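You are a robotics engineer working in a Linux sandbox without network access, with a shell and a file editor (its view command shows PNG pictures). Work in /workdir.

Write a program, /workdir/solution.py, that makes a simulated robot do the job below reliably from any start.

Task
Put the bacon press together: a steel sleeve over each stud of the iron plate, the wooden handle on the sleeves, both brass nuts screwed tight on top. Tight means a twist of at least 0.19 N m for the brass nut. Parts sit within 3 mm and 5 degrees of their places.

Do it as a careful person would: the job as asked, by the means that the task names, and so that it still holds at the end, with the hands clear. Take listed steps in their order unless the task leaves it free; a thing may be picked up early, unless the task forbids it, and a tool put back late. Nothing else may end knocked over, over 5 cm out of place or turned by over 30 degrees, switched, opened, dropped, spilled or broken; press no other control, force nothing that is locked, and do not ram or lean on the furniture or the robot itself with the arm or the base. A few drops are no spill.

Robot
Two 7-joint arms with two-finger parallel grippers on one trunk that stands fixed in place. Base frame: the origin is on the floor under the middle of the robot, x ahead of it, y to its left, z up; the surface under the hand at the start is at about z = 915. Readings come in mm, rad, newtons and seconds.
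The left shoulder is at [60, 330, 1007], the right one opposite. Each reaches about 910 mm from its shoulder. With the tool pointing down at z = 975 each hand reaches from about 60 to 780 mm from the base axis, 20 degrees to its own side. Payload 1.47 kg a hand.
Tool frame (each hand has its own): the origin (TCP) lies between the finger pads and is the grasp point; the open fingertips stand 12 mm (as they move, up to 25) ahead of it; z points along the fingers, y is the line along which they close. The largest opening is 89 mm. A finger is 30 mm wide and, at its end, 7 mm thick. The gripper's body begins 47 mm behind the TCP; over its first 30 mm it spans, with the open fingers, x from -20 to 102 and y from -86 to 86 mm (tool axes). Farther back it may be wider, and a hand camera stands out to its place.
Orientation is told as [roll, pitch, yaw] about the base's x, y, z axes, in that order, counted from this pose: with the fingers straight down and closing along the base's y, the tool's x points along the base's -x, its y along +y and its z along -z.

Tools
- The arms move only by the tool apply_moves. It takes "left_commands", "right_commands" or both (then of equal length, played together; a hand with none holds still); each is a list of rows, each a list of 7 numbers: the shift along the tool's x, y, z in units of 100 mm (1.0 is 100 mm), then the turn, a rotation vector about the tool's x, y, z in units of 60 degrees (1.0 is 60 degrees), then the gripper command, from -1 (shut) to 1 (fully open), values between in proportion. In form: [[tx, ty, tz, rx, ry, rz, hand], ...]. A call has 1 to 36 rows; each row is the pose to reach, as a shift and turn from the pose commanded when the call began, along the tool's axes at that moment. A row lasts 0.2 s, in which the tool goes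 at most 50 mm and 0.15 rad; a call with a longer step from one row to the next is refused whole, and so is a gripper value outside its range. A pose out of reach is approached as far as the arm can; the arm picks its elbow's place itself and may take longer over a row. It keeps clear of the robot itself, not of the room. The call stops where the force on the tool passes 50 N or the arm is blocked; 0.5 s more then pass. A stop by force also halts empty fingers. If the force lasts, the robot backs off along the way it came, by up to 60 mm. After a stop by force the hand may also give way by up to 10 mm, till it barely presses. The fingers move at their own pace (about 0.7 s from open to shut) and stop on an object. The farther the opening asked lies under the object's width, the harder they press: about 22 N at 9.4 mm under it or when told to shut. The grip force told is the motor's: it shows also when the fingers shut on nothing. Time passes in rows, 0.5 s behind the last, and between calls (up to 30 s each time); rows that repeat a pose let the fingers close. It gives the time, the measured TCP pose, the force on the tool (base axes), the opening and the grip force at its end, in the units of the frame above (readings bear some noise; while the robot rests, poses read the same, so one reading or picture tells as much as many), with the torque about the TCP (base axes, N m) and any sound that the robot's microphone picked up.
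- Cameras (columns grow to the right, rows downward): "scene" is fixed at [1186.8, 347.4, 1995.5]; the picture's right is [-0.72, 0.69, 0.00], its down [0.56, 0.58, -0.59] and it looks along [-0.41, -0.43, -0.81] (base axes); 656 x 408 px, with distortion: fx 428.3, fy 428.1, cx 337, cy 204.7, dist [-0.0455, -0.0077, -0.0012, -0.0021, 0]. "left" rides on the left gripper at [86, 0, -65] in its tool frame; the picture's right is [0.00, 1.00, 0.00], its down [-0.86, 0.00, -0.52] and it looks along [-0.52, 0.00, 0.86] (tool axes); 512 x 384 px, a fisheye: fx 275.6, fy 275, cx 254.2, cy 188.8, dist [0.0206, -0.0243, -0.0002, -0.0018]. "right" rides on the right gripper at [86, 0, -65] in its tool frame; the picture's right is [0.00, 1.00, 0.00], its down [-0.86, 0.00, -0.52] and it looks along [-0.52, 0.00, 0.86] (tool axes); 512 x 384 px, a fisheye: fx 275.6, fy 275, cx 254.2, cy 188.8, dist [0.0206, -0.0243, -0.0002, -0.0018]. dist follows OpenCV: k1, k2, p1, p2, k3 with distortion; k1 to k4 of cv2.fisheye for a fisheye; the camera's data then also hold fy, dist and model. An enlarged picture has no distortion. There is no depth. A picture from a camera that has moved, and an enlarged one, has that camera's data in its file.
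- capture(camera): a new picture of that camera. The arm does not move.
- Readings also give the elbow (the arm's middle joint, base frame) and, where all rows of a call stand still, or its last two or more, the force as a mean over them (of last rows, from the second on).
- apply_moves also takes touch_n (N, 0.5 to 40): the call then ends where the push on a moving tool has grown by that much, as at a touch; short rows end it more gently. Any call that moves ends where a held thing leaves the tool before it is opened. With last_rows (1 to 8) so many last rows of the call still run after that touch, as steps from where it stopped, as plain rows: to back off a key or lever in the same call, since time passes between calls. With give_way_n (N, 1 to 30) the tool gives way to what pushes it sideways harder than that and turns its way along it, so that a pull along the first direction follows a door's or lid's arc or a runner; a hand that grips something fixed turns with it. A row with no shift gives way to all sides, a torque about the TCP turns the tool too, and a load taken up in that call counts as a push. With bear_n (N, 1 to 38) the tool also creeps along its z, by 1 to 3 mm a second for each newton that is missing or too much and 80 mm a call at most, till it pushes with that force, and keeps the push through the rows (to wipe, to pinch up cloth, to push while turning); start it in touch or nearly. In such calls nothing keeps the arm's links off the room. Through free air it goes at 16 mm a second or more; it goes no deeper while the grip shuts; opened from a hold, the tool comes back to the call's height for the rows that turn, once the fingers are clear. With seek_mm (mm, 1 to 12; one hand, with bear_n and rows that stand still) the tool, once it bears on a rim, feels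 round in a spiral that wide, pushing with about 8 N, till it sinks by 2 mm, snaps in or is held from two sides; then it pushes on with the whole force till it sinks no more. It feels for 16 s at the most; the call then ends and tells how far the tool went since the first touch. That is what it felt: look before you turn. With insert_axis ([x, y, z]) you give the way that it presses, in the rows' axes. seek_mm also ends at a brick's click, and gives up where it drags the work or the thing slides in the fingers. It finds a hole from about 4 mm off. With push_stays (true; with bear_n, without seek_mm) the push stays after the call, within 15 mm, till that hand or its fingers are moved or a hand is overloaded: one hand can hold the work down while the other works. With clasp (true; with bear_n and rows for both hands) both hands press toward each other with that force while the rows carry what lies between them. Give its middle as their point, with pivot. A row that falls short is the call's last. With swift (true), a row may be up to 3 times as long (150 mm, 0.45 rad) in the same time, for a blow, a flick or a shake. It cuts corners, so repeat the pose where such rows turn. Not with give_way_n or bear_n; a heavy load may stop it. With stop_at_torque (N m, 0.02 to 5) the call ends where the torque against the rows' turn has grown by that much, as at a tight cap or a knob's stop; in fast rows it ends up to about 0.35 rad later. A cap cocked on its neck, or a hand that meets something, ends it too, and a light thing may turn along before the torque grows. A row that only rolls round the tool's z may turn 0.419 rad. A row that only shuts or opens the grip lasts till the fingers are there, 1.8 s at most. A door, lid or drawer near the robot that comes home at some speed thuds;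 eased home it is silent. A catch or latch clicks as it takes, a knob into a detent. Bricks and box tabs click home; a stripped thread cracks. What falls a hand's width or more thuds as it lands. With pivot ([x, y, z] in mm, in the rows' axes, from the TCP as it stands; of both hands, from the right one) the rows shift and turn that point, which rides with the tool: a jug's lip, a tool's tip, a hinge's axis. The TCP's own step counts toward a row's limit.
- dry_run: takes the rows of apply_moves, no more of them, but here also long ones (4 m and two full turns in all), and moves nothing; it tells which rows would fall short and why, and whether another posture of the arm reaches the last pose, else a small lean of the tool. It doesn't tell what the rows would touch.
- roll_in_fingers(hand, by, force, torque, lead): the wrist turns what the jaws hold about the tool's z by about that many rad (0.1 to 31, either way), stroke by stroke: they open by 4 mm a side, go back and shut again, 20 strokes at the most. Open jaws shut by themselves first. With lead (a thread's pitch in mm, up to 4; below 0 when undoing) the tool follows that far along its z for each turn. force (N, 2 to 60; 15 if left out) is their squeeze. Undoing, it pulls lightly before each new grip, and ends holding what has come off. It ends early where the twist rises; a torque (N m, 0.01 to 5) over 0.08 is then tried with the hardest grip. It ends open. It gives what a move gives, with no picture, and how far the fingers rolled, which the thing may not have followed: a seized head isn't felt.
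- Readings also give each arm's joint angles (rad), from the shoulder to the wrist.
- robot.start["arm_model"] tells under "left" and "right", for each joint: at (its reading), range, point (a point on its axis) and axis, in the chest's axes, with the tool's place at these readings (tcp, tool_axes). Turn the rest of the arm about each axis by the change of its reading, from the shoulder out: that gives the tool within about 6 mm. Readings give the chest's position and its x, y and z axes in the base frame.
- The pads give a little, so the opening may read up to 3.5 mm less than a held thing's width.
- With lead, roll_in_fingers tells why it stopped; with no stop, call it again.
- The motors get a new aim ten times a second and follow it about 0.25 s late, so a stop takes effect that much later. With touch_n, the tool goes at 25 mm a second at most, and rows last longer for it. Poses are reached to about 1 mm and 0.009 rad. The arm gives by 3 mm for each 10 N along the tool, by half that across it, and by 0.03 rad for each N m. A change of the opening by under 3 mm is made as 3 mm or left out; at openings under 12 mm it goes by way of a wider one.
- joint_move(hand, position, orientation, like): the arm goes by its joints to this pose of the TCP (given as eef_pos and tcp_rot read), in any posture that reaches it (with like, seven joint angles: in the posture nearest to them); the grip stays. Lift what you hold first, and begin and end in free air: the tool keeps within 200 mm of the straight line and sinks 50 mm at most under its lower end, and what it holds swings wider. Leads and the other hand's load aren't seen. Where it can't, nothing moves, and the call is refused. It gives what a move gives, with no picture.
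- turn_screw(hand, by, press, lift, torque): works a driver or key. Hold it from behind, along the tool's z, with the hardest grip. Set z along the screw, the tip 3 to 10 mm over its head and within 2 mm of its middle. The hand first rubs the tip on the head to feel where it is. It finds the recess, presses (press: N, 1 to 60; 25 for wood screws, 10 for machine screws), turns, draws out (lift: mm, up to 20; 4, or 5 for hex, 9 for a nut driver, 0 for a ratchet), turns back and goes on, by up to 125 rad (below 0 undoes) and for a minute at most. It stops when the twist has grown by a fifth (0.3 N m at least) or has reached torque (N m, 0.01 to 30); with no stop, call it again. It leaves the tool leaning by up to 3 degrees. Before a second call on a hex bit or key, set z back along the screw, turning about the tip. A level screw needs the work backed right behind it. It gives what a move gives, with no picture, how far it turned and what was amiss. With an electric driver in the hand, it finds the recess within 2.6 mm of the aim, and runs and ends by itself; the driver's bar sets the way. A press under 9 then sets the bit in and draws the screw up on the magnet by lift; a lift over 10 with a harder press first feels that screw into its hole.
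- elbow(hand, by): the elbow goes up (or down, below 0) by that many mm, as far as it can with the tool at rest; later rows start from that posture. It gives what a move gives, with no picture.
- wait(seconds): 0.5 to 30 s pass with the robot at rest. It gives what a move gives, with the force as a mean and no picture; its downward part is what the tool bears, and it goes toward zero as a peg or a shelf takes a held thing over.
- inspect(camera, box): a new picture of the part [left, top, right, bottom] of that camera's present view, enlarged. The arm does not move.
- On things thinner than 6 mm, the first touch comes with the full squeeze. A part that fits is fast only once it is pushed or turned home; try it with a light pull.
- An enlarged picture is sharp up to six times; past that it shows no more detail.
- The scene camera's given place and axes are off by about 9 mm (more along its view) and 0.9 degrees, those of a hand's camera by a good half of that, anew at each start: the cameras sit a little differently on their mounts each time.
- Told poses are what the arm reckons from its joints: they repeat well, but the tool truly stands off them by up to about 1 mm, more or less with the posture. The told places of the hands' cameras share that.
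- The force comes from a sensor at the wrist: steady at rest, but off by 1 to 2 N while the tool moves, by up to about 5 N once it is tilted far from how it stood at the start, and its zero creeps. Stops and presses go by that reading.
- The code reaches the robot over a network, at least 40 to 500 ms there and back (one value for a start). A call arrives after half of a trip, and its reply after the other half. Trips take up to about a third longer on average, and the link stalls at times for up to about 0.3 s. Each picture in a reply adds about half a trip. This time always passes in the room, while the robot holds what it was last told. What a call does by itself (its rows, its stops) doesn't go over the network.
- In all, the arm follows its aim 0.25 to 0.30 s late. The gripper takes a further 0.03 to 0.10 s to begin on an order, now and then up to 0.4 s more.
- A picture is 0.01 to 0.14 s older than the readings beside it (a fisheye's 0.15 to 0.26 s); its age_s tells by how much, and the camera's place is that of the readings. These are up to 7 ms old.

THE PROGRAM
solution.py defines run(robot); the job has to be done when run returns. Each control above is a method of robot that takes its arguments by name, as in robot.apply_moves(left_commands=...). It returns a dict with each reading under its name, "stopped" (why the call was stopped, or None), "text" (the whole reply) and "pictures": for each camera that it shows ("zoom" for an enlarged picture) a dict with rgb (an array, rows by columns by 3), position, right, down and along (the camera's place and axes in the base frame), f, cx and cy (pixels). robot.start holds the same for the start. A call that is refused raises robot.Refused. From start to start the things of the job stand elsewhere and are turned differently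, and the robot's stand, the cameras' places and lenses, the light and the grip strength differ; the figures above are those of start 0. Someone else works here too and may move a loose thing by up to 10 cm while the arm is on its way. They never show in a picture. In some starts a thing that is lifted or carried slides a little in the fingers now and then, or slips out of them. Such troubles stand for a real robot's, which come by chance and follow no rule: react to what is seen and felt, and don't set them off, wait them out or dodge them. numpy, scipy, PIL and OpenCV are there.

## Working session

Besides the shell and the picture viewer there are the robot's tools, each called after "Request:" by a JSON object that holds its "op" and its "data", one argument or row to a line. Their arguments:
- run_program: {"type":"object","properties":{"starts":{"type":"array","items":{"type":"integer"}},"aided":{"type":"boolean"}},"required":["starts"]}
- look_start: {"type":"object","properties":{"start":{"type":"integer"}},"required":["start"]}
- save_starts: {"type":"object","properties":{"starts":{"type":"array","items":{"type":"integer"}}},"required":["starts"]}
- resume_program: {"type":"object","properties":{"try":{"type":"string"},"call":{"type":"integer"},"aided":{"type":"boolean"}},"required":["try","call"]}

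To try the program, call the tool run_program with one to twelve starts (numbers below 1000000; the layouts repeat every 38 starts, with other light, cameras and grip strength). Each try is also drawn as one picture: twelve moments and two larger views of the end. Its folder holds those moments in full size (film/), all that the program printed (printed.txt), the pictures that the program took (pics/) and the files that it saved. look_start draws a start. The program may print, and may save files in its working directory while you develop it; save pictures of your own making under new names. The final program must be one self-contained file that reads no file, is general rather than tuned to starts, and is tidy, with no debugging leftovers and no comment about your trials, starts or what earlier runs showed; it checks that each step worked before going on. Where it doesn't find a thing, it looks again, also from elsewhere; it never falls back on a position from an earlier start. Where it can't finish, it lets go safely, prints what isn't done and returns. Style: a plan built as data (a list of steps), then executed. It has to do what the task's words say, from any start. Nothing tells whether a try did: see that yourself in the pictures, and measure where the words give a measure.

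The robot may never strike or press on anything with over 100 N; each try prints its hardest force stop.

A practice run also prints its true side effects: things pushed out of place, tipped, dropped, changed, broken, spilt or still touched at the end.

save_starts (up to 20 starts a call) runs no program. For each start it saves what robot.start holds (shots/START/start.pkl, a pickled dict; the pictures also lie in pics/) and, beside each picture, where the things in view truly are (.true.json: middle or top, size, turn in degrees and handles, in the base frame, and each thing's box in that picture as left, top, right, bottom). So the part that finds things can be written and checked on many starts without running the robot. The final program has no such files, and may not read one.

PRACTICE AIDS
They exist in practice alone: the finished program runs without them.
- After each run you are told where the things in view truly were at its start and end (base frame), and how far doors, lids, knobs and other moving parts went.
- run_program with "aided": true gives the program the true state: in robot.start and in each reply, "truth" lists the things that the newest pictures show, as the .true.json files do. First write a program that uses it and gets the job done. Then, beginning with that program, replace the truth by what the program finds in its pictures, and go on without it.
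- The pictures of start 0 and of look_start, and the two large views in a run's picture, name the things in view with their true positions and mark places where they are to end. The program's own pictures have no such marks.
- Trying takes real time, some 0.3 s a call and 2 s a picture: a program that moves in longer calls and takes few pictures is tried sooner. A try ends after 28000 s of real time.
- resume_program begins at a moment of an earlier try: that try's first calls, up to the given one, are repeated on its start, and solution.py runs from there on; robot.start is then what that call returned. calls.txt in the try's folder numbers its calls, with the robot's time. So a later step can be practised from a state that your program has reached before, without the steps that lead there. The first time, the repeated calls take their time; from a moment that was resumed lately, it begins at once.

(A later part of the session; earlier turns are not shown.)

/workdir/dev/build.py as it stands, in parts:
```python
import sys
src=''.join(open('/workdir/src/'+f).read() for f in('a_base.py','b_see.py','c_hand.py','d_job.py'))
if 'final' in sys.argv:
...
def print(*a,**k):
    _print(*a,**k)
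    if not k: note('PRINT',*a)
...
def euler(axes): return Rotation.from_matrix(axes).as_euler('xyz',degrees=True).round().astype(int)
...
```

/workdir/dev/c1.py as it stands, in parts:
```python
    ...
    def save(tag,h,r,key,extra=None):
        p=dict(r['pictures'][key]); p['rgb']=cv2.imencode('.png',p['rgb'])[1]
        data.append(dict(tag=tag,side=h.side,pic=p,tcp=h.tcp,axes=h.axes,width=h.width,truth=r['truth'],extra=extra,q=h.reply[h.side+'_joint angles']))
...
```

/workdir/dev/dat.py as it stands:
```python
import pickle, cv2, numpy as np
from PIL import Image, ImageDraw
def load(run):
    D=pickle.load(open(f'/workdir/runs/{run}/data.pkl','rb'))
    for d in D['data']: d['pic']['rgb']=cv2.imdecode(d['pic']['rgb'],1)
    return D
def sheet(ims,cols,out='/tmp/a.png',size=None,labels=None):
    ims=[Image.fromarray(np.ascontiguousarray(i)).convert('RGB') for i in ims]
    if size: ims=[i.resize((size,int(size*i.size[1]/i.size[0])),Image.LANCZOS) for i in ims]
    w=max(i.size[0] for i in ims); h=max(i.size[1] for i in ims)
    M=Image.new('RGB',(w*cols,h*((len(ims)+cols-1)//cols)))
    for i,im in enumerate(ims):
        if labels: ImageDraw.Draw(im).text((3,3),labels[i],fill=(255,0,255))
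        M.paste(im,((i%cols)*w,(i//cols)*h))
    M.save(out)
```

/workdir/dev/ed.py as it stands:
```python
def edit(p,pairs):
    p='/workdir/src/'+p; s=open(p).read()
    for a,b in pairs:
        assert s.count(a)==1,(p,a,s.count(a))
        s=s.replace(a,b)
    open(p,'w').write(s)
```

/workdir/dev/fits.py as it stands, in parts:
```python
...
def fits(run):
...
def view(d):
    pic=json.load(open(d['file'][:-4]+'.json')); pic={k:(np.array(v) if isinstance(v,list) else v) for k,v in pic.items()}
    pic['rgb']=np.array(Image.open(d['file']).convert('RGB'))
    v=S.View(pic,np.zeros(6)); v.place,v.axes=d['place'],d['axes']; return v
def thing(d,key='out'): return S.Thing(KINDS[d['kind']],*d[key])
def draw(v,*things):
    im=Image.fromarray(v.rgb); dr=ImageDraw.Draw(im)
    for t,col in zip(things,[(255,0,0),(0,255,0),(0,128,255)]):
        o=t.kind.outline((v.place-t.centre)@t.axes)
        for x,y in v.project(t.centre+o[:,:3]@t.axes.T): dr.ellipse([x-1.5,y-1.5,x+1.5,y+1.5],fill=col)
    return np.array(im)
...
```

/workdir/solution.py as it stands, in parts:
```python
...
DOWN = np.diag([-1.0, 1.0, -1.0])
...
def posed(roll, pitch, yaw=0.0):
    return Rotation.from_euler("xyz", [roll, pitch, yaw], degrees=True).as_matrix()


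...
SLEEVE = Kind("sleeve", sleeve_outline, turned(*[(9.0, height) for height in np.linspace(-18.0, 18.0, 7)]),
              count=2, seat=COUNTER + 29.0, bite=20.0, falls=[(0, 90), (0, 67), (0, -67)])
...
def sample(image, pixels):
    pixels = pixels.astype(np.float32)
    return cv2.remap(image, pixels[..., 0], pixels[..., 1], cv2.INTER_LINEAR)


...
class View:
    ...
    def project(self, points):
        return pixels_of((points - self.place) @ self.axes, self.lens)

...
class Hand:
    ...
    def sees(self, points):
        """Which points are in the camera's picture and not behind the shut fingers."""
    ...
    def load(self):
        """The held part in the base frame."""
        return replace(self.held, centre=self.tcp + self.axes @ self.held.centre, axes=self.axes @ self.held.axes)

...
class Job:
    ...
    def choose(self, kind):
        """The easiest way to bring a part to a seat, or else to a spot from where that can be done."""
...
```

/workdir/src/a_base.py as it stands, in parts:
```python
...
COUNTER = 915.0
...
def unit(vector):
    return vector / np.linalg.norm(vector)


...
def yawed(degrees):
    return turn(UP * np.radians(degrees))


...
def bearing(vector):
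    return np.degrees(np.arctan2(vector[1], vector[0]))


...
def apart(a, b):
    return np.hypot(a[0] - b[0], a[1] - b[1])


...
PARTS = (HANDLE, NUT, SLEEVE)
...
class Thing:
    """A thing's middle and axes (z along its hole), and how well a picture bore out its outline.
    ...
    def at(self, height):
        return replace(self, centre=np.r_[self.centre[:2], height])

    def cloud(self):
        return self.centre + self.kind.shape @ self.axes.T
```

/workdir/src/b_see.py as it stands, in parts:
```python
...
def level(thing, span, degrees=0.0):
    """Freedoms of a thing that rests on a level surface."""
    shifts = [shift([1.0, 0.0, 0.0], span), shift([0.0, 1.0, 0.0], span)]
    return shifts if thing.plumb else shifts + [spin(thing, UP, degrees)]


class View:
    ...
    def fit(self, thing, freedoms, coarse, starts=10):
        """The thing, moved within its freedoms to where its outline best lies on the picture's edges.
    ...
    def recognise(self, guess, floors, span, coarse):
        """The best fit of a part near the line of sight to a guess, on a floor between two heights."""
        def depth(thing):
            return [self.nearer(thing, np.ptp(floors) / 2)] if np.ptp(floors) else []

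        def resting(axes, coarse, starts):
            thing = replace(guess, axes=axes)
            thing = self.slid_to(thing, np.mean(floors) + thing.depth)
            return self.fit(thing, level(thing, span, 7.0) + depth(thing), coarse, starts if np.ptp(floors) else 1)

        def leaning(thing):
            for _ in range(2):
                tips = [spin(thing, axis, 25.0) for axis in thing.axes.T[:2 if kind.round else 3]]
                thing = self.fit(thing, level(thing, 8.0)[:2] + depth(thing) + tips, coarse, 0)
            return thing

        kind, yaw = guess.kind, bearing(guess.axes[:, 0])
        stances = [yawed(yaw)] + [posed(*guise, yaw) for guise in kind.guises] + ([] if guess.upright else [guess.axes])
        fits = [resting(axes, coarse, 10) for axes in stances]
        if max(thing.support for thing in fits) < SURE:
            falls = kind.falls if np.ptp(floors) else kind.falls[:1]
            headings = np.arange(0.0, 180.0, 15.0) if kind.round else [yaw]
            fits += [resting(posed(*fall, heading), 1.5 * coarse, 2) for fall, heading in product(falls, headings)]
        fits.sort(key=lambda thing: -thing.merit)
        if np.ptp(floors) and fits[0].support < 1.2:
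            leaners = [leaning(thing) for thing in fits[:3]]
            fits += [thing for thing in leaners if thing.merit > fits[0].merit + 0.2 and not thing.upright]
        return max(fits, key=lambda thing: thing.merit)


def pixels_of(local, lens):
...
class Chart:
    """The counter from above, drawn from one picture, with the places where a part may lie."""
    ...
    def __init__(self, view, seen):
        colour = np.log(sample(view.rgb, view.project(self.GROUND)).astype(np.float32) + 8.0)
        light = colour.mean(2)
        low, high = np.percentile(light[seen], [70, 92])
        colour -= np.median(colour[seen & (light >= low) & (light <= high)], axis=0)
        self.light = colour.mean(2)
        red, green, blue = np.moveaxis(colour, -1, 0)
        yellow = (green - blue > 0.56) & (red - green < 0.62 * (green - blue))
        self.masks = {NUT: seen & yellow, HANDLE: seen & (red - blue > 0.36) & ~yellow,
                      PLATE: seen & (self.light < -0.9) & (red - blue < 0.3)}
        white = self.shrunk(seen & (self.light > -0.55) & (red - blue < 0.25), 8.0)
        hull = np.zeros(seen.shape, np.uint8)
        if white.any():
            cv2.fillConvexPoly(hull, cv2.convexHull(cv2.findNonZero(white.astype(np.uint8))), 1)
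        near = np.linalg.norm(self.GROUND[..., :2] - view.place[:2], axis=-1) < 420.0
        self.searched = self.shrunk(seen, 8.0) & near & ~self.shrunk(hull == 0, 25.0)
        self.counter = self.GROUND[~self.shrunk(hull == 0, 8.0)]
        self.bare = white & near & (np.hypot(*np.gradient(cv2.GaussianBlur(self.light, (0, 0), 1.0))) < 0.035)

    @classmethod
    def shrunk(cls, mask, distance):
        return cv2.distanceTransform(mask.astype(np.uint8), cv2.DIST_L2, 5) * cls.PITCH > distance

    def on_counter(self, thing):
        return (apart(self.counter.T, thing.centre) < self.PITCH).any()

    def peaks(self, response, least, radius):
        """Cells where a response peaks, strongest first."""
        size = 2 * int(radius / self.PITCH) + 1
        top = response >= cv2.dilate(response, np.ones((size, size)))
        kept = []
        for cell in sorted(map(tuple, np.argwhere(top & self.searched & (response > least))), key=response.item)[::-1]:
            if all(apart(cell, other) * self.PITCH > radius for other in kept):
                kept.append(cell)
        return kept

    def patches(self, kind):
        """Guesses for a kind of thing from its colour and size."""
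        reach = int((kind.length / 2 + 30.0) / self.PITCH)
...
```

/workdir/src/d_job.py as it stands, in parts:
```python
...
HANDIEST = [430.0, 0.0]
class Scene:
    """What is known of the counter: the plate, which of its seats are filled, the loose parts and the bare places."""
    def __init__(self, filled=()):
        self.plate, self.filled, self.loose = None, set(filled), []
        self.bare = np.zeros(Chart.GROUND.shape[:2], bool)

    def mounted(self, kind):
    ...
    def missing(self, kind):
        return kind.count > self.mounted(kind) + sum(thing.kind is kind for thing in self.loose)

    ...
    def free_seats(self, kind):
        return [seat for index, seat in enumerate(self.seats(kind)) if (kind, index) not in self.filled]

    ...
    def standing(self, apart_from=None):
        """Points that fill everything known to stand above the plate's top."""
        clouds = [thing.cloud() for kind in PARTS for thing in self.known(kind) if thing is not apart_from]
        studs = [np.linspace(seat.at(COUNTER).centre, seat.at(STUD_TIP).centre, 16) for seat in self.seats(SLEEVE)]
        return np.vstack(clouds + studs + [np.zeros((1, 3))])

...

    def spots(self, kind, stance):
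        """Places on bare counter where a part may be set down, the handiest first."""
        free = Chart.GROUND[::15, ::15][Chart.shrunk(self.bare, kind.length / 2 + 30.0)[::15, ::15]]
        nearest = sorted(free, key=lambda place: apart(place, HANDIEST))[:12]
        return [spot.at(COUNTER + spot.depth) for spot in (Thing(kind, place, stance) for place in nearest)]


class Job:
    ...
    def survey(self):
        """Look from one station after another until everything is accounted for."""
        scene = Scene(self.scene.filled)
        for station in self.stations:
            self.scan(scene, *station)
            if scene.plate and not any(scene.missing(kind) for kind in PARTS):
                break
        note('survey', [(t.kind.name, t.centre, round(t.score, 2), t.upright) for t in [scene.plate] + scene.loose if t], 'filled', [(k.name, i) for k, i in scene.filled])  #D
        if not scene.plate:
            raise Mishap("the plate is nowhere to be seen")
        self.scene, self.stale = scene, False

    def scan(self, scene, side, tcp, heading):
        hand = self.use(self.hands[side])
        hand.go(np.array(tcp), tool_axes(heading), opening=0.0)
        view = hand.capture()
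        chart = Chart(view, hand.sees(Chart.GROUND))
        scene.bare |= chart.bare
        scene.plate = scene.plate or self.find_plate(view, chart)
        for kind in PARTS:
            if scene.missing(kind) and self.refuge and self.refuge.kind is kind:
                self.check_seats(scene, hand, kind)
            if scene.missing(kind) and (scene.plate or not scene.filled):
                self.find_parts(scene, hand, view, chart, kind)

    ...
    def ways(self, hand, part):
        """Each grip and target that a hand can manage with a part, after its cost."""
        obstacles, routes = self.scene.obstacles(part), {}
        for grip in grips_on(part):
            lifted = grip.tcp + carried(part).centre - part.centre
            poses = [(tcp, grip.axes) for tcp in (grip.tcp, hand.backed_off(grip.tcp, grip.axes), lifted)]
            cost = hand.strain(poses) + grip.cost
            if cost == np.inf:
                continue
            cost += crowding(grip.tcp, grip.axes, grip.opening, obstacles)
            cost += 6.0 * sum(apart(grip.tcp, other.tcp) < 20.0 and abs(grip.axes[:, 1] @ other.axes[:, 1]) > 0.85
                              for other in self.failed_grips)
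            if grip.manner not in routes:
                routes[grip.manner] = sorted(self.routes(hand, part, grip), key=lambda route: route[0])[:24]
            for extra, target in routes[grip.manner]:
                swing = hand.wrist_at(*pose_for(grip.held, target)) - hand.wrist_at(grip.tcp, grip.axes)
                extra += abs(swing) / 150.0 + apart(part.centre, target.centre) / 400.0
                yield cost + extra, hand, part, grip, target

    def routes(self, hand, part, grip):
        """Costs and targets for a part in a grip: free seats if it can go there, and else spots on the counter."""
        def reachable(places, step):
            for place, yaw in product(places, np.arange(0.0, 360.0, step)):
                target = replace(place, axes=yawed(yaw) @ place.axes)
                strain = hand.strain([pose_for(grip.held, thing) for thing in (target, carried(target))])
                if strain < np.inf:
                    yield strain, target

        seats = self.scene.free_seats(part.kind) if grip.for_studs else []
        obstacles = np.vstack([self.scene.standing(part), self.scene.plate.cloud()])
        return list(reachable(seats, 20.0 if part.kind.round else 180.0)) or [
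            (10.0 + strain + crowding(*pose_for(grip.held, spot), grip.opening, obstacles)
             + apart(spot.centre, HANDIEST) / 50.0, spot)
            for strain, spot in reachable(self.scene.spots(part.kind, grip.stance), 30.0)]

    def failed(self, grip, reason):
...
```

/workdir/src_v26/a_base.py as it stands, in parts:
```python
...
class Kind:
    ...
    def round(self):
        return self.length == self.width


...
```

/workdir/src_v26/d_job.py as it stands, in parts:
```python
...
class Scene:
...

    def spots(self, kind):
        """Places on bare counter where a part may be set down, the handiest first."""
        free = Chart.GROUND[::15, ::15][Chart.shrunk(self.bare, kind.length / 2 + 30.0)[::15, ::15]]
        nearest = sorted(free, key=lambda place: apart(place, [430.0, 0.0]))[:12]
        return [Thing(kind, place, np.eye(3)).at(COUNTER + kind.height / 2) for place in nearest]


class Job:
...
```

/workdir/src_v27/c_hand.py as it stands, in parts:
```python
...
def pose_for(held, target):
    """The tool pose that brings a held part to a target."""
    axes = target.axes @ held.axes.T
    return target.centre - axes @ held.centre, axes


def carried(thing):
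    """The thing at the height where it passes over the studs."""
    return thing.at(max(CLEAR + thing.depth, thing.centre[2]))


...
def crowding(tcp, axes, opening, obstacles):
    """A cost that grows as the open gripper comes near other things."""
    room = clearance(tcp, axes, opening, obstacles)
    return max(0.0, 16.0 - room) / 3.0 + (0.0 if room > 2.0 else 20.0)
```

```bash
cd /workdir; grep -h 'found handle\|hover' runs/028_*/log.txt | grep -v '\[0 0 0\]\|\[ *0 *0 *-\?[0-9]*\]' | cut -c1-200; echo; grep -c 'set down' runs/028_*/log.txt; grep -h 'REPLAN' runs/028_*/log.txt; grep -H 'PRINT' runs/028_*/log.txt | grep -v 'assembled' | cut -c1-150; cat dev/fits.py
```

```text
 258   found handle [573.5 112.8 921.3] 1.97 1.43 [  4   0 101] ('TRUE', array([-0.5, -0.2, -2.7]), 0, -78.0)
 597   found handle [569.69 114.05 925.56] 1.93 1.37 [  4  -1 103] ('TRUE', array([-4.31,  1.05,  1.56]), 0, -78.0)
 651  hover [678.62 -36.85 922.71] [-132   90    0] 1.62 0.97 ('TRUE', array([ 0.62,  0.15, -0.29]), 90, -138.0)
 737   found handle [569.9  114.21 925.27] 1.94 1.41 [  3  -1 103] ('TRUE', array([-4.1 ,  1.21,  1.27]), 0, -78.0)
 868  hover [404.27  37.73 923.13] [-115   90    0] 1.71 1.05 ('TRUE', array([-0.73,  0.73,  0.13]), 90, -154.0)
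 939   found handle [572.41 113.33 922.45] 1.94 1.41 [  4   0 102] ('TRUE', array([-1.59,  0.33, -1.55]), 0, -78.0)
1036   found handle [569.85 114.23 925.05] 1.95 1.37 [  4  -1 103] ('TRUE', array([-4.15,  1.23,  1.05]), 0, -78.0)
1713   found handle [567.58 114.68 928.08] 1.94 1.39 [  4  -2 104] ('TRUE', array([-6.42,  1.68,  4.08]), 0, -78.0)
2304   found handle [571.94 113.51 922.93] 1.98 1.4 [  4   0 102] ('TRUE', array([-2.06,  0.51, -1.07]), 0, -78.0)
2665  hover [327.22 -70.72 944.74] [ 0 67  0] 0.56 0.01 ('TRUE', array([-236.78,  -15.72,    0.74]), 0, -65.0)
 151   found handle [ 276.28 -227.54  946.18] 1.43 0.03 [87 -3 90] ('TRUE', array([-145.72, -459.54,   22.18]), 0, -103.0)
 156   found handle [242.83  29.62 992.04] 1.22 0.25 [90  0 89] ('TRUE', array([-250.17, -279.38,   68.04]), 0, -116.0)
 142   found handle [243.43  35.71 943.07] 1.85 0.54 [90  0 90] ('TRUE', array([-202.57, -194.29,   19.07]), 0, -112.0)
 149   found handle [ 250.36 -387.85  984.95] 1.22 0.13 [90  0 90] ('TRUE', array([-195.64, -617.85,   60.95]), 0, -112.0)

runs/028_start41/log.txt:0
runs/028_start42/log.txt:0
runs/028_start43/log.txt:2
runs/028_start47/log.txt:0
runs/028_start49/log.txt:0
runs/028_start50/log.txt:0
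runs/028_start53/log.txt:0
runs/028_start54/log.txt:0
runs/028_start55/log.txt:0
runs/028_start58/log.txt:0
runs/028_start60/log.txt:0
runs/028_start63/log.txt:0
runs/028_start42/log.txt: 740 PRINT put the handle on the sleeves: the fingers did not close on the handle
runs/028_start43/log.txt: 561 PRINT put a sleeve over the second stud: the sleeve slipped out of the right hand
runs/028_start43/log.txt: 796 PRINT put a sleeve over the second stud: the sleeve slipped out of the right hand
runs/028_start43/log.txt: 998 PRINT put a sleeve over the second stud: the sleeve slipped out of the right hand
runs/028_start43/log.txt:1671 PRINT put a sleeve over the second stud: no sleeve is in sight and within reach
runs/028_start43/log.txt:2269 PRINT put a sleeve over the second stud: no sleeve is in sight and within reach
runs/028_start43/log.txt:2665 PRINT put a sleeve over the second stud: the sleeve is no longer where it was
runs/028_start43/log.txt:2692 PRINT Not done: put a sleeve over the second stud; put the handle on the sleeves; put the first nut on; put the second n
runs/028_start50/log.txt: 550 PRINT put the handle on the sleeves: the fingers did not close on the handle
runs/028_start55/log.txt: 560 PRINT put the handle on the sleeves: the handle slipped out of the left hand
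runs/028_start58/log.txt:2250 PRINT screw the second nut tight: the nut does not come tight
runs/028_start58/log.txt:3087 PRINT screw the second nut tight: the nut does not come tight
import pickle,glob,json,sys,numpy as np
sys.path.insert(0,'/workdir'); sys.path.insert(0,'/workdir/dev')
from PIL import Image, ImageDraw
import solution as S
from dat import sheet
KINDS={k.name:k for k in(S.PLATE,S.STUD,S.SLEEVE,S.HANDLE,S.NUT)}
def fits(run):
    files=[f for f in sorted(glob.glob(f'/workdir/runs/{run}/pics/*.png'),key=lambda f:int(f.split('/')[-1].split('_')[0])) if not f.split('/')[-1].startswith('000_')]
    f=open(f'/workdir/runs/{run}/fits.pkl','rb'); out=[]
    while True:
        try: d=pickle.load(f)
        except EOFError: break
        d['file']=files[d['n']] if d['n'] is not None and d['n']<len(files) else None; d['run']=run
        out.append(d)
    return out
def view(d):
    pic=json.load(open(d['file'][:-4]+'.json')); pic={k:(np.array(v) if isinstance(v,list) else v) for k,v in pic.items()}
    pic['rgb']=np.array(Image.open(d['file']).convert('RGB'))
    v=S.View(pic,np.zeros(6)); v.place,v.axes=d['place'],d['axes']; return v
def thing(d,key='out'): return S.Thing(KINDS[d['kind']],*d[key])
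def draw(v,*things):
    im=Image.fromarray(v.rgb); dr=ImageDraw.Draw(im)
    for t,col in zip(things,[(255,0,0),(0,255,0),(0,128,255)]):
        o=t.kind.outline((v.place-t.centre)@t.axes)
        for x,y in v.project(t.centre+o[:,:3]@t.axes.T): dr.ellipse([x-1.5,y-1.5,x+1.5,y+1.5],fill=col)
    return np.array(im)
def near(run,xyz):
    return [d for d in fits(run) if np.linalg.norm(d['out'][0]-xyz)<0.05]
```

```bash
cd /workdir; cat > dev/h1.py <<'EOF'
import sys; sys.path.insert(0,'/workdir/dev')
from fits import *
np.set_printoptions(precision=1,suppress=True,linewidth=200)
F=[d for d in fits('028_start43') if d['kind']=='handle']
ns=sorted({d['n'] for d in F}); print(ns)
ims=[]
for n in ns[:4]:
    G=[d for d in F if d['n']==n]
    for d in G: print(n,d['by'],d['out'][0],S.euler(d['out'][1]),'%.2f %.2f'%d['out'][2:],'cam',d['place'])
    v=view(G[0]); ims.append(draw(v,thing(G[0]),max((thing(d) for d in G),key=lambda t:t.merit)))
sheet(ims,[str(n) for n in ns[:4]])
EOF
python dev/h1.py; grep -n 'def sheet' -A14 dev/dat.py
```

```text
[1, 14, 29, 51, 58, 66, 73, 81, 126, 168]
1 resting [574.5 111.6 920. ] [  0   0 101] 1.86 1.39 cam [ 302.3  191.2 1254.8]
1 resting [570.1 111.8 931.4] [  0   7 101] 0.89 0.20 cam [ 302.3  191.2 1254.8]
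1 resting [557.5 117.  940.1] [  0  -7 106] 1.54 0.95 cam [ 302.3  191.2 1254.8]
14 resting [577.8 116.1 923.8] [  0   0 103] 2.00 1.65 cam [ 304.3 -190.9 1253.5]
14 resting [589.2 120.3 912.2] [ 0  7 95] 1.40 0.54 cam [ 304.3 -190.9 1253.5]
14 resting [580.4 117.1 919.9] [  0  -7 108] 1.32 0.49 cam [ 304.3 -190.9 1253.5]
29 resting [577.  110.7 917.4] [  0   0 102] 1.36 0.60 cam [ 305.2  189.9 1258.1]
29 resting [566.5 113.2 936.3] [  0   7 101] 0.89 0.19 cam [ 305.2  189.9 1258.1]
29 resting [580.7 107.5 913.7] [  0  -7 108] 1.26 0.34 cam [ 305.2  189.9 1258.1]
29 resting [573.  113.  922.4] [ 90   0 101] 1.05 0.01 cam [ 305.2  189.9 1258.1]
29 resting [569.9 112.8 924.4] [ 20   0 103] 1.08 0.47 cam [ 305.2  189.9 1258.1]
29 resting [586.5 101.4 908. ] [-20   0 102] 0.91 -0.07 cam [ 305.2  189.9 1258.1]
29 leaning [573.9 112.7 920.8] [  4   1 101] 1.96 1.41 cam [ 305.2  189.9 1258.1]
29 leaning [573.5 112.8 921.3] [  4   0 101] 1.97 1.43 cam [ 305.2  189.9 1258.1]
29 leaning [569.7 113.9 925.9] [  4  -1 103] 1.93 1.35 cam [ 305.2  189.9 1258.1]
29 leaning [569.5 114.  926.1] [  4  -2 103] 1.93 1.39 cam [ 305.2  189.9 1258.1]
29 leaning [589.3 104.9 903.5] [  2  -4 104] 1.41 0.47 cam [ 305.2  189.9 1258.1]
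29 leaning [590.2 104.6 902.4] [  2  -3 104] 1.41 0.46 cam [ 305.2  189.9 1258.1]
51 resting [554.6 115.3 944.2] [  0   0 100] 1.05 0.22 cam [ 305.1  189.9 1258. ]
51 resting [576.  112.2 923.6] [  0   7 101] 0.91 0.25 cam [ 305.1  189.9 1258. ]
51 resting [583.7 106.7 910.2] [  0  -7 107] 1.23 0.25 cam [ 305.1  189.9 1258. ]
51 resting [573.8 112.3 921.2] [ 90   0 102] 0.99 0.01 cam [ 305.1  189.9 1258. ]
51 resting [568.4 113.4 925.8] [ 20   0 104] 1.03 0.37 cam [ 305.1  189.9 1258. ]
51 resting [556.7 118.  950.9] [-20   0 105] 0.66 0.15 cam [ 305.1  189.9 1258. ]
51 leaning [555.2 114.4 943.3] [  7   2 100] 1.21 0.32 cam [ 305.1  189.9 1258. ]
51 leaning [555.8 114.3 942.7] [ 7  3 99] 1.21 0.32 cam [ 305.1  189.9 1258. ]
51 leaning [569.1 114.3 926.3] [  4  -2 103] 1.93 1.36 cam [ 305.1  189.9 1258. ]
51 leaning [569.7 114.1 925.6] [  4  -1 103] 1.93 1.37 cam [ 305.1  189.9 1258. ]
51 leaning [592.4 104.3 899.5] [  1  -3 104] 1.39 0.38 cam [ 305.1  189.9 1258. ]
51 leaning [592.5 104.2 899.4] [  1  -3 104] 1.39 0.37 cam [ 305.1  189.9 1258. ]
7:def sheet(ims,cols,out='/tmp/a.png',size=None,labels=None):
8-    ims=[Image.fromarray(np.ascontiguousarray(i)).convert('RGB') for i in ims]
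9-    if size: ims=[i.resize((size,int(size*i.size[1]/i.size[0])),Image.LANCZOS) for i in ims]
10-    w=max(i.size[0] for i in ims); h=max(i.size[1] for i in ims)
11-    M=Image.new('RGB',(w*cols,h*((len(ims)+cols-1)//cols)))
12-    for i,im in enumerate(ims):
13-        if labels: ImageDraw.Draw(im).text((3,3),labels[i],fill=(255,0,255))
14-        M.paste(im,((i%cols)*w,(i//cols)*h))
15-    M.save(out)Traceback (most recent call last):
  File "/workdir/dev/h1.py", line 11, in <module>
    sheet(ims,[str(n) for n in ns[:4]])
    ~~~~~^^^^^^^^^^^^^^^^^^^^^^^^^^^^^^
  File "/workdir/dev/dat.py", line 11, in sheet
    M=Image.new('RGB',(w*cols,h*((len(ims)+cols-1)//cols)))
                                  ~~~~~~~~^~~~~
TypeError: unsupported operand type(s) for +: 'int' and 'list'
```

```bash
cd /workdir; cat > /tmp/e.py <<'EOF'
import sys; sys.path.insert(0,'/workdir/dev')
from ed import edit
edit('b_see.py',[
('''            return thing

        kind, yaw =''','''            return thing

        def levelled(thing):
            thing = replace(thing, axes=yawed(bearing(thing.axes[:, 0])))
            return self.fit(thing, level(thing, 4.0, 2.0) + depth(thing), coarse, 0)

        kind, yaw ='''),
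('''            leaners = [leaning(thing) for thing in fits[:3]]
            fits += [thing for thing in leaners if thing.merit > fits[0].merit + 0.2 and not thing.upright]
''','''            leaners = [leaning(thing) for thing in fits[:3]]
            fits += [levelled(thing) for thing in leaners if thing.axes[2, 2] > 0.98]
            best = max(thing.merit for thing in fits)
            fits += [thing for thing in leaners if thing.merit > best + 0.2 and not thing.upright]
'''),
])
EOF
python /tmp/e.py; python dev/build.py; cat > dev/h2.py <<'EOF'
import sys; sys.path.insert(0,'/workdir/dev')
from r1 import *
from multiprocessing import Pool
def work(run):
    out=[]
    seen=set()
    for d in fits(run):
        if d['kind']!='handle' or d['by']!='resting' or d['n'] in seen: continue
        seen.add(d['n']); g=thing(d,'guess'); v=view(d)
        T=[t for t in d['truth'] if 'handle' in t['name'] and np.linalg.norm(np.cross(np.array(t['centre'])-v.place,S.unit(g.centre-v.place)))<25]
        if not T: continue
        hover=d['coarse']==1.4
        f=v.recognise(g,[g.centre[2]-g.depth-10,g.centre[2]-g.depth+10],12.,1.4) if hover else v.recognise(g,[897.,972.],15.,1.8)
        out.append(f"{run} {d['n']} {'H' if hover else 'S'} true {T[0]['tilt']} err {f.centre-T[0]['centre']} {S.euler(f.axes)} {f.score:.2f} {f.support:.2f}")
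    return out
if __name__=='__main__':
    runs=[r.split('/')[-1] for a in sys.argv[1:] for r in sorted(glob.glob(f'/workdir/runs/{a}*'))]
    with Pool(4) as p:
        for o in p.imap(work,runs): print('\n'.join(o),flush=True)
EOF
nproc; time python dev/h2.py 028
```

```text
2
028_start41 29 S true 0 err [ 0.5  0.6 -0.3] [ 0  0 82] 2.12 1.60
028_start41 41 H true 0 err [ 1.2  0.2 -0.2] [ 0  0 82] 2.44 2.06
028_start42 1 S true 0 err [-6.  -4.1  1.5] [  0   0 103] 1.94 1.50
028_start42 37 S true 0 err [ 0.8  0.3 -1. ] [  0   0 102] 2.07 1.55
028_start42 53 H true 0 err [ 1.   0.7 -1. ] [  0   0 102] 2.31 1.91
028_start42 59 S true 0 err [ 0.8 -0.7 -0.5] [ 0  0 92] 2.28 1.94
028_start42 64 H true 0 err [ 1.4 -0.1 -0.3] [ 0  0 92] 2.20 1.80
028_start43 1 S true 0 err [ 0.5 -1.4 -4. ] [  0   0 101] 1.86 1.39
028_start43 14 S true 0 err [ 3.8  3.1 -0.2] [  0   0 103] 2.00 1.65
028_start43 29 S true 0 err [-0.2 -0.1 -2.5] [  0   0 102] 1.83 1.38
028_start43 51 S true 0 err [-0.4  0.2 -2.5] [  0   0 102] 1.80 1.38
028_start43 58 S true 0 err [-0.6  0.3 -2.4] [  0   0 102] 1.85 1.46
028_start43 66 S true 0 err [-0.9  0.3 -1.7] [  0   0 102] 1.86 1.43
028_start43 73 S true 0 err [-1.   0.4 -1.7] [  0   0 102] 1.82 1.44
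028_start43 81 S true 0 err [-0.4  0.3 -2.9] [  0   0 102] 1.83 1.39
028_start43 126 S true 0 err [-0.7  0.2 -2.3] [  0   0 102] 1.84 1.40
028_start43 168 S true 0 err [-0.5  0.1 -2.4] [  0   0 102] 1.84 1.37
028_start47 1 S true 0 err [-3.   2.   1.5] [  0   0 105] 2.14 1.74
028_start47 18 S true 0 err [  6.    0.4 -16.6] [  0   0 106] 2.02 1.65
028_start47 36 S true 0 err [-2.   1.7 -1.1] [  0   0 105] 2.14 1.72
028_start47 60 H true 0 err [-1.9  1.8 -1.2] [  0   0 105] 2.28 1.86
028_start49 1 S true 0 err [ 3.5 -5.1 -6.5] [ 0  0 90] 1.97 1.55
028_start49 14 S true 0 err [-4.9 -0.3 14.5] [ 0  0 89] 1.61 1.19
028_start49 28 S true 0 err [-3.1  0.1 -1.1] [ 0  0 89] 1.98 1.57
028_start49 50 H true 0 err [-2.6  0.5 -0. ] [ 0  0 89] 2.01 1.66
028_start50 1 S true 0 err [ 3.3  3.8 -7.1] [ 0  0 69] 1.61 1.07
028_start50 28 S true 0 err [ 2.1  0.7 -3.9] [ 0  0 70] 1.66 1.12
028_start50 45 H true 0 err [ 1.3  1.7 -1.6] [ 0  0 69] 2.11 1.76
028_start50 51 S true 0 err [ 2.8  1.5 -3.6] [ 0  0 67] 1.90 1.35
028_start50 53 H true 0 err [ 2.   1.5 -0.4] [ 0  0 67] 2.08 1.77
028_start53 31 S true 0 err [-0.6  1.4 -0.1] [ 0  0 69] 1.91 1.47
028_start53 43 H true 0 err [-0.1  2.4  1.3] [ 0  0 69] 2.03 1.65
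028_start54 34 S true 0 err [-0.8  1.6 -0.9] [  0   0 132] 1.97 1.45
028_start54 51 H true 0 err [-1.6  1.9 -0.8] [  0   0 132] 1.91 1.29
028_start55 1 S true 0 err [ 1.1 -2.4 -3.2] [ 0  0 77] 2.18 1.69
028_start55 27 S true 0 err [-1.8  2.7 -0.7] [ 0  0 78] 2.15 1.68
028_start55 44 H true 0 err [-0.9  2.7 -0.8] [ 0  0 78] 2.18 1.85
028_start55 48 S true 0 err [-2.1  3.2 -1.4] [ 0  0 72] 2.12 1.66
028_start55 51 H true 0 err [-1.   2.7 -0.7] [ 0  0 72] 2.20 1.87
028_start58 1 S true 0 err [-3.1  2.7  3.2] [  0   0 108] 2.08 1.66
028_start58 16 S true 0 err [-5.1 -0.4  2.1] [  0   0 108] 2.02 1.64
028_start58 32 S true 0 err [-1.6  0.5 -1.9] [  0   0 108] 2.13 1.73
028_start58 56 H true 0 err [-1.1 -0.6 -0.5] [  0   0 108] 2.43 2.04
028_start60 1 S true 0 err [ 5.  -2.7 -5.7] [ 0  0 64] 1.98 1.37
028_start60 31 S true 0 err [ 1.3 -0.  -2.1] [ 0  0 64] 1.96 1.35
028_start60 53 H true 0 err [ 0.8  0.1 -0.5] [ 0  0 64] 2.29 1.91
028_start63 1 S true 0 err [  3.7  -0.8 -12. ] [ 0  0 68] 2.16 1.70
028_start63 30 S true 0 err [-2.8 -1.3 -2.2] [ 0  0 68] 2.20 1.73
028_start63 46 H true 0 err [-2.  -0.6 -1.2] [ 0  0 68] 2.29 1.93
real	1m8.838s
user	2m11.779s
sys	0m1.381s
```

```bash
cd /workdir; cat > /tmp/e.py <<'EOF'
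import sys; sys.path.insert(0,'/workdir/dev')
from ed import edit
edit('b_see.py',[
('''        self.counter = self.GROUND[~self.shrunk(hull == 0, 8.0)]
''','''        self.counter = ~self.shrunk(hull == 0, 8.0)
'''),
('''    @classmethod
    def shrunk(cls, mask, distance):
        return cv2.distanceTransform(mask.astype(np.uint8), cv2.DIST_L2, 5) * cls.PITCH > distance

    def on_counter(self, thing):
        return (apart(self.counter.T, thing.centre) < self.PITCH).any()
''','''    @classmethod
    def margin(cls, mask):
        """How far each cell lies inside a region."""
        return cv2.distanceTransform(mask.astype(np.uint8), cv2.DIST_L2, 5) * cls.PITCH

    @classmethod
    def shrunk(cls, mask, distance):
        return cls.margin(mask) > distance

    def on_counter(self, thing):
        return (apart(self.GROUND[self.counter].T, thing.centre) < self.PITCH).any()
'''),
])
edit('d_job.py',[
('''        self.bare = np.zeros(Chart.GROUND.shape[:2], bool)
''','''        self.counter, self.bare = np.zeros((2, *Chart.GROUND.shape[:2]), bool)
'''),
('''    def spots(self, kind, stance):
        """Places on bare counter where a part may be set down, the handiest first."""
        free = Chart.GROUND[::15, ::15][Chart.shrunk(self.bare, kind.length / 2 + 30.0)[::15, ::15]]
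        nearest = sorted(free, key=lambda place: apart(place, HANDIEST))[:12]
        return [spot.at(COUNTER + spot.depth) for spot in (Thing(kind, place, stance) for place in nearest)]
''','''    def spots(self, kind):
        """Costs and places for setting a part down: on bare counter, well in from its edge and easy to reach."""
        places, inland, room = (cells[::15, ::15] for cells in (Chart.GROUND, *map(Chart.margin, (self.counter, self.bare))))
        costs = apart(places.T, HANDIEST).T / 70.0 + np.maximum(200.0 - inland, 0.0) / 25.0
        free = room > kind.length / 2 + 30.0
        return sorted(zip(costs[free], places[free]), key=lambda spot: spot[0])[:16]
'''),
('''        scene.bare |= chart.bare
''','''        scene.counter |= chart.counter
        scene.bare |= chart.bare
'''),
('''        obstacles, routes = self.scene.obstacles(part), {}
''','''        obstacles, spots, routes = self.scene.obstacles(part), self.scene.spots(part.kind), {}
'''),
('''sorted(self.routes(hand, part, grip), key=''','''sorted(self.routes(hand, part, grip, spots), key='''),
('''    def routes(self, hand, part, grip):
        """Costs and targets for a part in a grip: free seats if it can go there, and else spots on the counter."""
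        def reachable(places, step):
            for place, yaw in product(places, np.arange(0.0, 360.0, step)):
                target = replace(place, axes=yawed(yaw) @ place.axes)
                strain = hand.strain([pose_for(grip.held, thing) for thing in (target, carried(target))])
                if strain < np.inf:
                    yield strain, target

        seats = self.scene.free_seats(part.kind) if grip.for_studs else []
        obstacles = np.vstack([self.scene.standing(part), self.scene.plate.cloud()])
        return list(reachable(seats, 20.0 if part.kind.round else 180.0)) or [
            (10.0 + strain + crowding(*pose_for(grip.held, spot), grip.opening, obstacles)
             + apart(spot.centre, HANDIEST) / 50.0, spot)
            for strain, spot in reachable(self.scene.spots(part.kind, grip.stance), 30.0)]
''','''    def routes(self, hand, part, grip, spots):
        """Costs and targets for a part in a grip: free seats if it can go there, and else spots on the counter."""
        def reachable(place, step):
            for yaw in np.arange(0.0, 360.0, step):
                target = replace(place, axes=yawed(yaw) @ place.axes)
                strain = hand.strain([pose_for(grip.held, thing) for thing in (target, carried(target))])
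                if strain < np.inf:
                    yield strain, target

        seats = self.scene.free_seats(part.kind) if grip.for_studs else []
        laid = replace(part, axes=grip.stance)
        obstacles = np.vstack([self.scene.standing(part), self.scene.plate.cloud()])
        return [route for seat in seats for route in reachable(seat, 20.0 if part.kind.round else 180.0)] or [
            (10.0 + cost + strain + crowding(*pose_for(grip.held, target), grip.opening, obstacles), target)
            for cost, place in spots
            for strain, target in reachable(replace(laid, centre=place).at(COUNTER + laid.depth), 30.0)]
'''),
])
EOF
python /tmp/e.py; python dev/build.py; ls dev; cat dev/g1.py
```

```text
base.py
build.py
c1.py
cam.py
chaos.py
core.py
dat.py
e1.py
e10.py
e11.py
e2.py
e3.py
e4.py
e5.py
e6.py
e7.py
e8.py
e9.py
ed.py
fits.pkl
fits.py
g1.py
h1.py
h2.py
montage.py
old
p1.py
pose.py
r1.py
r2.py
r3.py
r4.py
r5.py
r6.py
r7.py
r8.py
see.py
summ.py
t1.py
t10.py
t11.py
t12.py
t13.py
t14.py
t15.py
t16.py
t17.py
t18.py
t19.py
t2.py
t20.py
t21.py
t22.py
t23.py
t24.py
t25.py
t26.py
t3.py
t4.py
t5.py
t6.py
t7.py
t8.py
t9.py
v1.py
v2.py
import sys,time; sys.path.insert(0,'/workdir')
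import solution as S, numpy as np
from solution import *
def show(kind,roll,pitch,yaw=20):
    t=Thing(kind,np.array([450.,0,0]),posed(roll,pitch,yaw)); t=t.at(COUNTER+t.depth)
    t0=time.time(); G=list(grips_on(t)); print('==',kind.name,roll,pitch,'z',t.centre[2].round(1),len(G),'grips %.2fs'%(time.time()-t0))
    seen=set()
    for g in sorted(G,key=lambda g:g.cost):
        if g.manner in seen: continue
        seen.add(g.manner)
        if len(seen)>9: break
        tip=np.array([[x,y,FINGERTIP] for x in(-15,15) for y in(-g.opening/2-7,g.opening/2+7)])
        tg=Thing(kind,np.zeros(3),g.stance); tg=tg.at(tg.depth); tcp,ax=pose_for(g.held,tg)
        print('  ',g.for_studs,'cost %.1f'%g.cost,'tool',S.euler(g.axes@DOWN),'held',g.held.centre-UP*FINGERTIP,'open %.0f'%g.opening,'low %.1f'%((g.tcp+tip@g.axes.T)[:,2].min()-COUNTER),'stance',S.euler(g.stance),'tool',S.euler(ax@DOWN),'low %.1f'%(tcp+tip@ax.T)[:,2].min(),'axis err %.2f'%(1-abs((g.axes@g.held.axes)[:,2]@t.axes[:,2])))
for a in [(SLEEVE,0,90),(SLEEVE,0,67),(NUT,180,0),(NUT,0,90),(NUT,0,43),(HANDLE,90,0),(HANDLE,0,7),(HANDLE,0,0)]: show(*a)
```

```bash
cd /workdir; cat > dev/s1.py <<'EOF'
import sys,time; sys.path.insert(0,'/workdir/dev')
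from fits import *
from solution import *
run='028_start43'
start=pickle.load(open('/workdir/shots/5/start.pkl','rb'))
class R: pass
R.start=start
job=Job(R)
d=[d for d in fits(run) if d['kind']=='plate'][3]; v=view(d)
hand=job.hands['left']; hand.axes=v.axes@hand.mount_axes.T; hand.tcp=v.place-hand.axes@hand.mount
chart=Chart(v,hand.sees(Chart.GROUND)); sc=job.scene; sc.counter|=chart.counter; sc.bare|=chart.bare; sc.plate=thing(d)
print([(round(c,1),p[:2]) for c,p in sc.spots(SLEEVE)])
part=Thing(SLEEVE,np.array([678.,-37,924]),posed(0,90,42)); sc.loose=[part]
t0=time.time(); h,p,g,t=job.choose(SLEEVE); print(time.time()-t0,h.side,t.centre,S.euler(pose_for(g.held,t)[1]@DOWN))
im=sample(v.rgb,v.project(Chart.GROUND)); im[~chart.counter]//=2; im[chart.bare,0]=100
for c,p in sc.spots(SLEEVE): cv2.circle(im,(int((p[1]+600)/2),int((p[0]-160)/2)),3,(255,0,0),-1)
Image.fromarray(im[::-1,::-1]).resize((1200,740)).save('/tmp/a.png')
EOF
cd /tmp && python /workdir/dev/s1.py; cat /tmp/log.txt
```

```text
[(4.0, array([430.,   0.])), (4.4, array([430., -30.])), (5.6, array([400.,   0.])), (5.8, array([400., -30.])), (5.8, array([400.,  30.])), (6.3, array([490., 150.])), (7.9, array([490., 180.]))]
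0.045388221740722656 right [430.     0.   934.48] [   0  -14 -120]
   0 PRINT [(4.0, array([430.,   0.])), (4.4, array([430., -30.])), (5.6, array([400.,   0.])), (5.8, array([400., -30.])), (5.8, array([400.,  30.])), (6.3, array([490., 150.])), (7.9, array([490., 180.]))]
   0 choose sleeve cost 45.8 right [678. -37. 924.] tool [   0   64 -138] held [-6.  0. 28.] open 36 -> [430.     0.   934.48] [   0   12 -120] tool [   0  -14 -120]
   0 PRINT 0.05 right [430.     0.   934.48] [   0  -14 -120]
```

View /tmp/a.png

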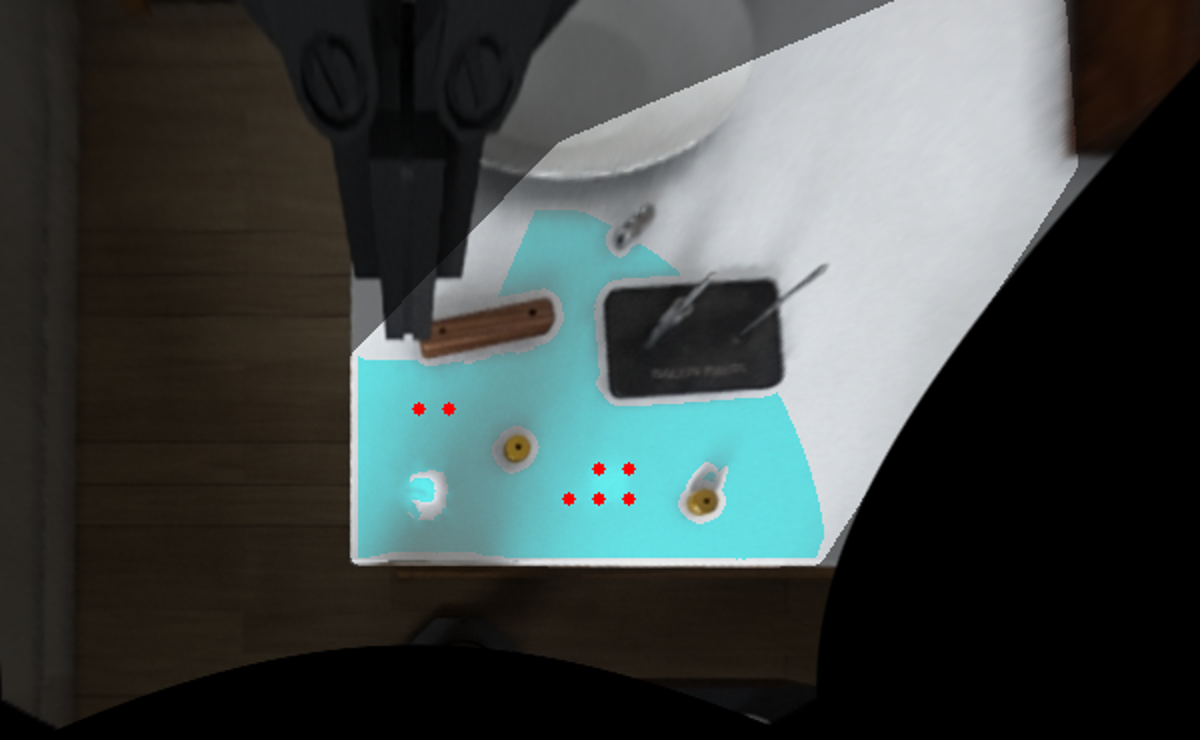

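```bash
cd /workdir; cat > /tmp/e.py <<'EOF'
import sys; sys.path.insert(0,'/workdir/dev')
from ed import edit
edit('d_job.py',[
('''        places, inland, room = (cells[::15, ::15] for cells in (Chart.GROUND, *map(Chart.margin, (self.counter, self.bare))))
        costs = apart(places.T, HANDIEST).T / 70.0 + np.maximum(200.0 - inland, 0.0) / 25.0
        free = room > kind.length / 2 + 30.0
        return sorted(zip(costs[free], places[free]), key=lambda spot: spot[0])[:16]
''','''        free = Chart.shrunk(self.bare, kind.length / 2 + 30.0)[::15, ::15]
        places, inland = Chart.GROUND[::15, ::15][free], Chart.margin(self.counter)[::15, ::15][free]
        costs = apart(places.T, HANDIEST) / 100.0 + np.maximum(180.0 - inland, 0.0) / 18.0
        return sorted(zip(costs, places), key=lambda spot: spot[0])[:20]
'''),
('''        """Look from one station after another until everything is accounted for."""
        scene = Scene(self.scene.filled)
        for station in self.stations:
            self.scan(scene, *station)
            if scene.plate and not any(scene.missing(kind) for kind in PARTS):
                break
''','''        """Look from one station after another until all is found, and from both sides if a part has fallen."""
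        scene = Scene(self.scene.filled)
        for index, station in enumerate(self.stations):
            self.scan(scene, *station)
            complete = scene.plate and not any(scene.missing(kind) for kind in PARTS)
            if complete and (index or all(part.upright for part in scene.loose)):
                break
'''),
])
EOF
python /tmp/e.py; python dev/build.py; cd /tmp; python /workdir/dev/s1.py; cd /workdir; grep -h 'choose' runs/028_*/log.txt | awk '{print $3,$5}' | sort -k2 -n | tail -5; cat dev/pose.py
```

```text
[(4.4, array([430.,   0.])), (4.7, array([430., -30.])), (6.1, array([490., 150.])), (6.4, array([400.,   0.])), (6.5, array([400., -30.])), (6.5, array([400.,  30.])), (8.0, array([490., 180.]))]
0.04470062255859375 right [430.     0.   934.48] [   0  -14 -120]
nut 2.5
handle 2.8
sleeve 12.4
sleeve 13.5
sleeve 16.9
# sabotage: after the survey put parts in odd stances, then fit only those
_fit0=Job.fit
def _drop(job,kind,swing=0.0,roll=0.0,height=0.0,place=None,yaw=None,rounds=None):
    job.survey()
    part=[t for t in job.scene.loose if t.kind is kind][0]
    best=None
    for hand in job.hands.values():
        for heading in (np.arange(0,360,15.) if part.plumb else bearing(part.axes[:,2 if kind.round else 0])+np.array([0,180.])):
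            ax=yawed(heading).T@part.axes; pitch=np.degrees(np.arctan2(ax[0,2],ax[2,2])) if kind.round else 0.0
            if swing and abs(pitch)>20 and pitch*swing<0: continue
            for g in moving_grips(part,heading,-14.0 if swing else 0.0,(0,pitch),(0.0,pitch+swing)):
                spots=[Thing(kind,np.r_[place,0],g.stance)] if place is not None else job.scene.spots(kind,g.stance)[:3]
                for sp in spots:
                    for y in ([yaw,yaw+180] if yaw is not None else np.arange(0,360,30.)):
                        t=replace(sp,axes=yawed(y)@posed(roll,0)@g.stance); t=t.at(COUNTER+t.depth+height)
                        c=hand.strain([(g.tcp,g.axes),pose_for(g.held,t),pose_for(g.held,carried(t))])+g.cost+crowding(g.tcp,g.axes,g.opening,job.scene.obstacles(part))+crowding(*pose_for(g.held,t),g.opening,job.scene.standing(part))
                        if best is None or c<best[0]: best=(c,hand,g,t,heading,pitch)
    c,hand,g,t,heading,pitch=best
    note('SABOTAGE',kind.name,swing,roll,'cost',c,t.centre)
    seen=job.hover(hand,part,g)
    g=replace(g,tcp=g.tcp+seen.centre-part.centre)
    job.refuge=replace(seen,axes=g.axes@g.held.axes)
    job.pick(hand,job.refuge,g)
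    if height>12:
        hand.go(*pose_for(hand.held,carried(t)),step=CARRY_STEP); hand.go(*pose_for(hand.held,t),step=8.0); hand.release()
    else: job.set_down(hand,t.at(COUNTER+t.depth))
    hand.get_ready(); hand.capture(); note('SABOTAGE now',[(t['name'][-6:],t['centre'],t['tilt']) for t in _TRUTH if kind.name in t['name']])
    job.stale=True; job.refuge=None
def _odd_nut(job):
    _drop(job,NUT,swing=78.0)
_choose=Job.choose
def _only_fallen(job,kind):
    job.survey()
    for _ in range(6):
        odd=[t for t in job.scene.loose if t.kind is kind and not t.upright]
        if not odd: return
        keep=job.scene.loose; job.scene.loose=odd
        hand,part,planned,target=job.choose(kind); job.scene.loose=keep
        part=job.hover(hand,part,planned); grip=min(grips_on(part),key=planned.unlike)
        note('unlike',grip.unlike(planned))
        job.refuge=replace(part,axes=grip.axes@grip.held.axes); job.pick(hand,job.refuge,grip); job.set_down(hand,target)
        hand.get_ready(); hand.capture(); note('RESULT',[(t['name'][-6:],t['centre'],t['tilt']) for t in _TRUTH if kind.name in t['name']])
        job.survey()
def _tumble_nut(job):
    _drop(job,NUT,swing=78.0)
def _invert_nut(job):
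    job.survey(); 
    _s=Job.survey
    def sv(j):
        _s(j); j.scene.loose.sort(key=lambda t:t.upright)
    Job.survey=sv
    try: _drop(job,NUT,swing=78.0)
    finally: Job.survey=_s
TRIES=3
PLAN[2:]=[('nut on rim',_tumble_nut),('nut over',_invert_nut),('right the nut',_only_fallen,NUT),
 ('handle on side',lambda j:_drop(j,HANDLE,roll=62.0,height=30.0)),('right the handle',_only_fallen,HANDLE),
 ('sleeve down',lambda j:_drop(j,SLEEVE,swing=78.0)),('right the sleeve',_only_fallen,SLEEVE)]
```

```bash
cd /workdir; grep -H 'choose sleeve cost 12.4' runs/028_*/log.txt | cut -c1-250; grep -H 'TOUCHED\|SOUGHT' runs/028_*/log.txt;  grep -h ' slid' runs/028_*/log.txt; grep -h 'confirm' runs/028_*/log.txt | awk '{print}' | cut -c1-120 | sort -k6 -n | head -8
```

```text
runs/028_start43/log.txt:2642 choose sleeve cost 12.4 left [329.02 -74.84 931.98] tool [ 0 -2  0] held [-7.  0. 19.] open 36 -> [430.   0. 933.] [ 0  0 60] tool [ 0 57 60]
runs/028_start50/log.txt: 697  TOUCHED [ 0.03  0.22 -2.27]
runs/028_start50/log.txt: 760  SOUGHT [  1.03   0.52 -33.27]
 388  slid [-1.21  0.05  1.2 ] [-0.    0.24 -0.  ] 1.69
 543  slid [-1.   -0.04  0.95] [-0.    0.19  0.  ] 1.81
 711  slid [-1.82 -0.1   1.8 ] [-0.   -0.89 -0.  ] 2.02
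 632  slid [-1.6  -0.02  1.72] [-0.   -0.78 -0.  ] 1.86
 682  slid [-2.33  0.07  2.68] [ 0.   -1.14 -0.  ] 1.64
 384  slid [ 1.46 -0.13 -0.99] [-0.    0.49  0.  ] 1.82
 660  slid [ 2.14 -0.2  -1.68] [-0.    0.22  0.  ] 1.65
 735  slid [ 1.31 -0.08 -1.14] [-0.    0.05  0.  ] 2.07
 508  slid [-0.97 -0.01  0.96] [-0.    0.31 -0.  ] 2.13
 677  slid [-2.32 -0.01  2.38] [-0.   -1.06 -0.01] 1.69
 651  slid [-1.45  0.01  1.53] [-0.  -0.6  0. ] 1.79
 803  slid [ 0.86 -0.03 -0.68] [0.   0.28 0.  ] 2.26
 744  slid [-0.67  0.03  0.64] [-0.   -0.05  0.  ] 2.0
 562  slid [-1.23  0.08  1.4 ] [-0.   -0.01 -0.  ] 1.79
 418  confirm [-0.41  0.39  0.  ] 1.49 0.72 ('TRUE', array([-1.97, -0.26,  0.  ]), 0, -147.0)
 426  confirm [ 0.18 -0.14  0.  ] 1.06 0.44 ('TRUE', array([-0.69,  0.42,  0.  ]), 0, -105.0)
 426  confirm [ 0.31 -0.29  0.  ] 1.26 0.54 ('TRUE', array([ 1.37, -1.15,  0.  ]), 0, -140.0)
 428  confirm [0.42 0.52 0.  ] 1.27 0.55 ('TRUE', array([2.03, 1.4 , 0.  ]), 0, 159.0)
 429  confirm [-0.09  0.17  0.  ] 1.54 0.8 ('TRUE', array([ 0.91, -0.75,  0.  ]), 0, -174.0)
 493  confirm [-0.23 -0.85  0.  ] 1.03 0.3 ('TRUE', array([1.32, 0.06, 0.  ]), 0, 57.0)
 509  confirm [ 0.29 -0.55  0.  ] 1.45 0.61 ('TRUE', array([1.49, 0.49, 0.  ]), 0, -175.0)
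 512  confirm [-0.24 -0.    0.  ] 1.31 0.42 ('TRUE', array([-2.02, -1.16,  0.  ]), 0, -2.0)
```

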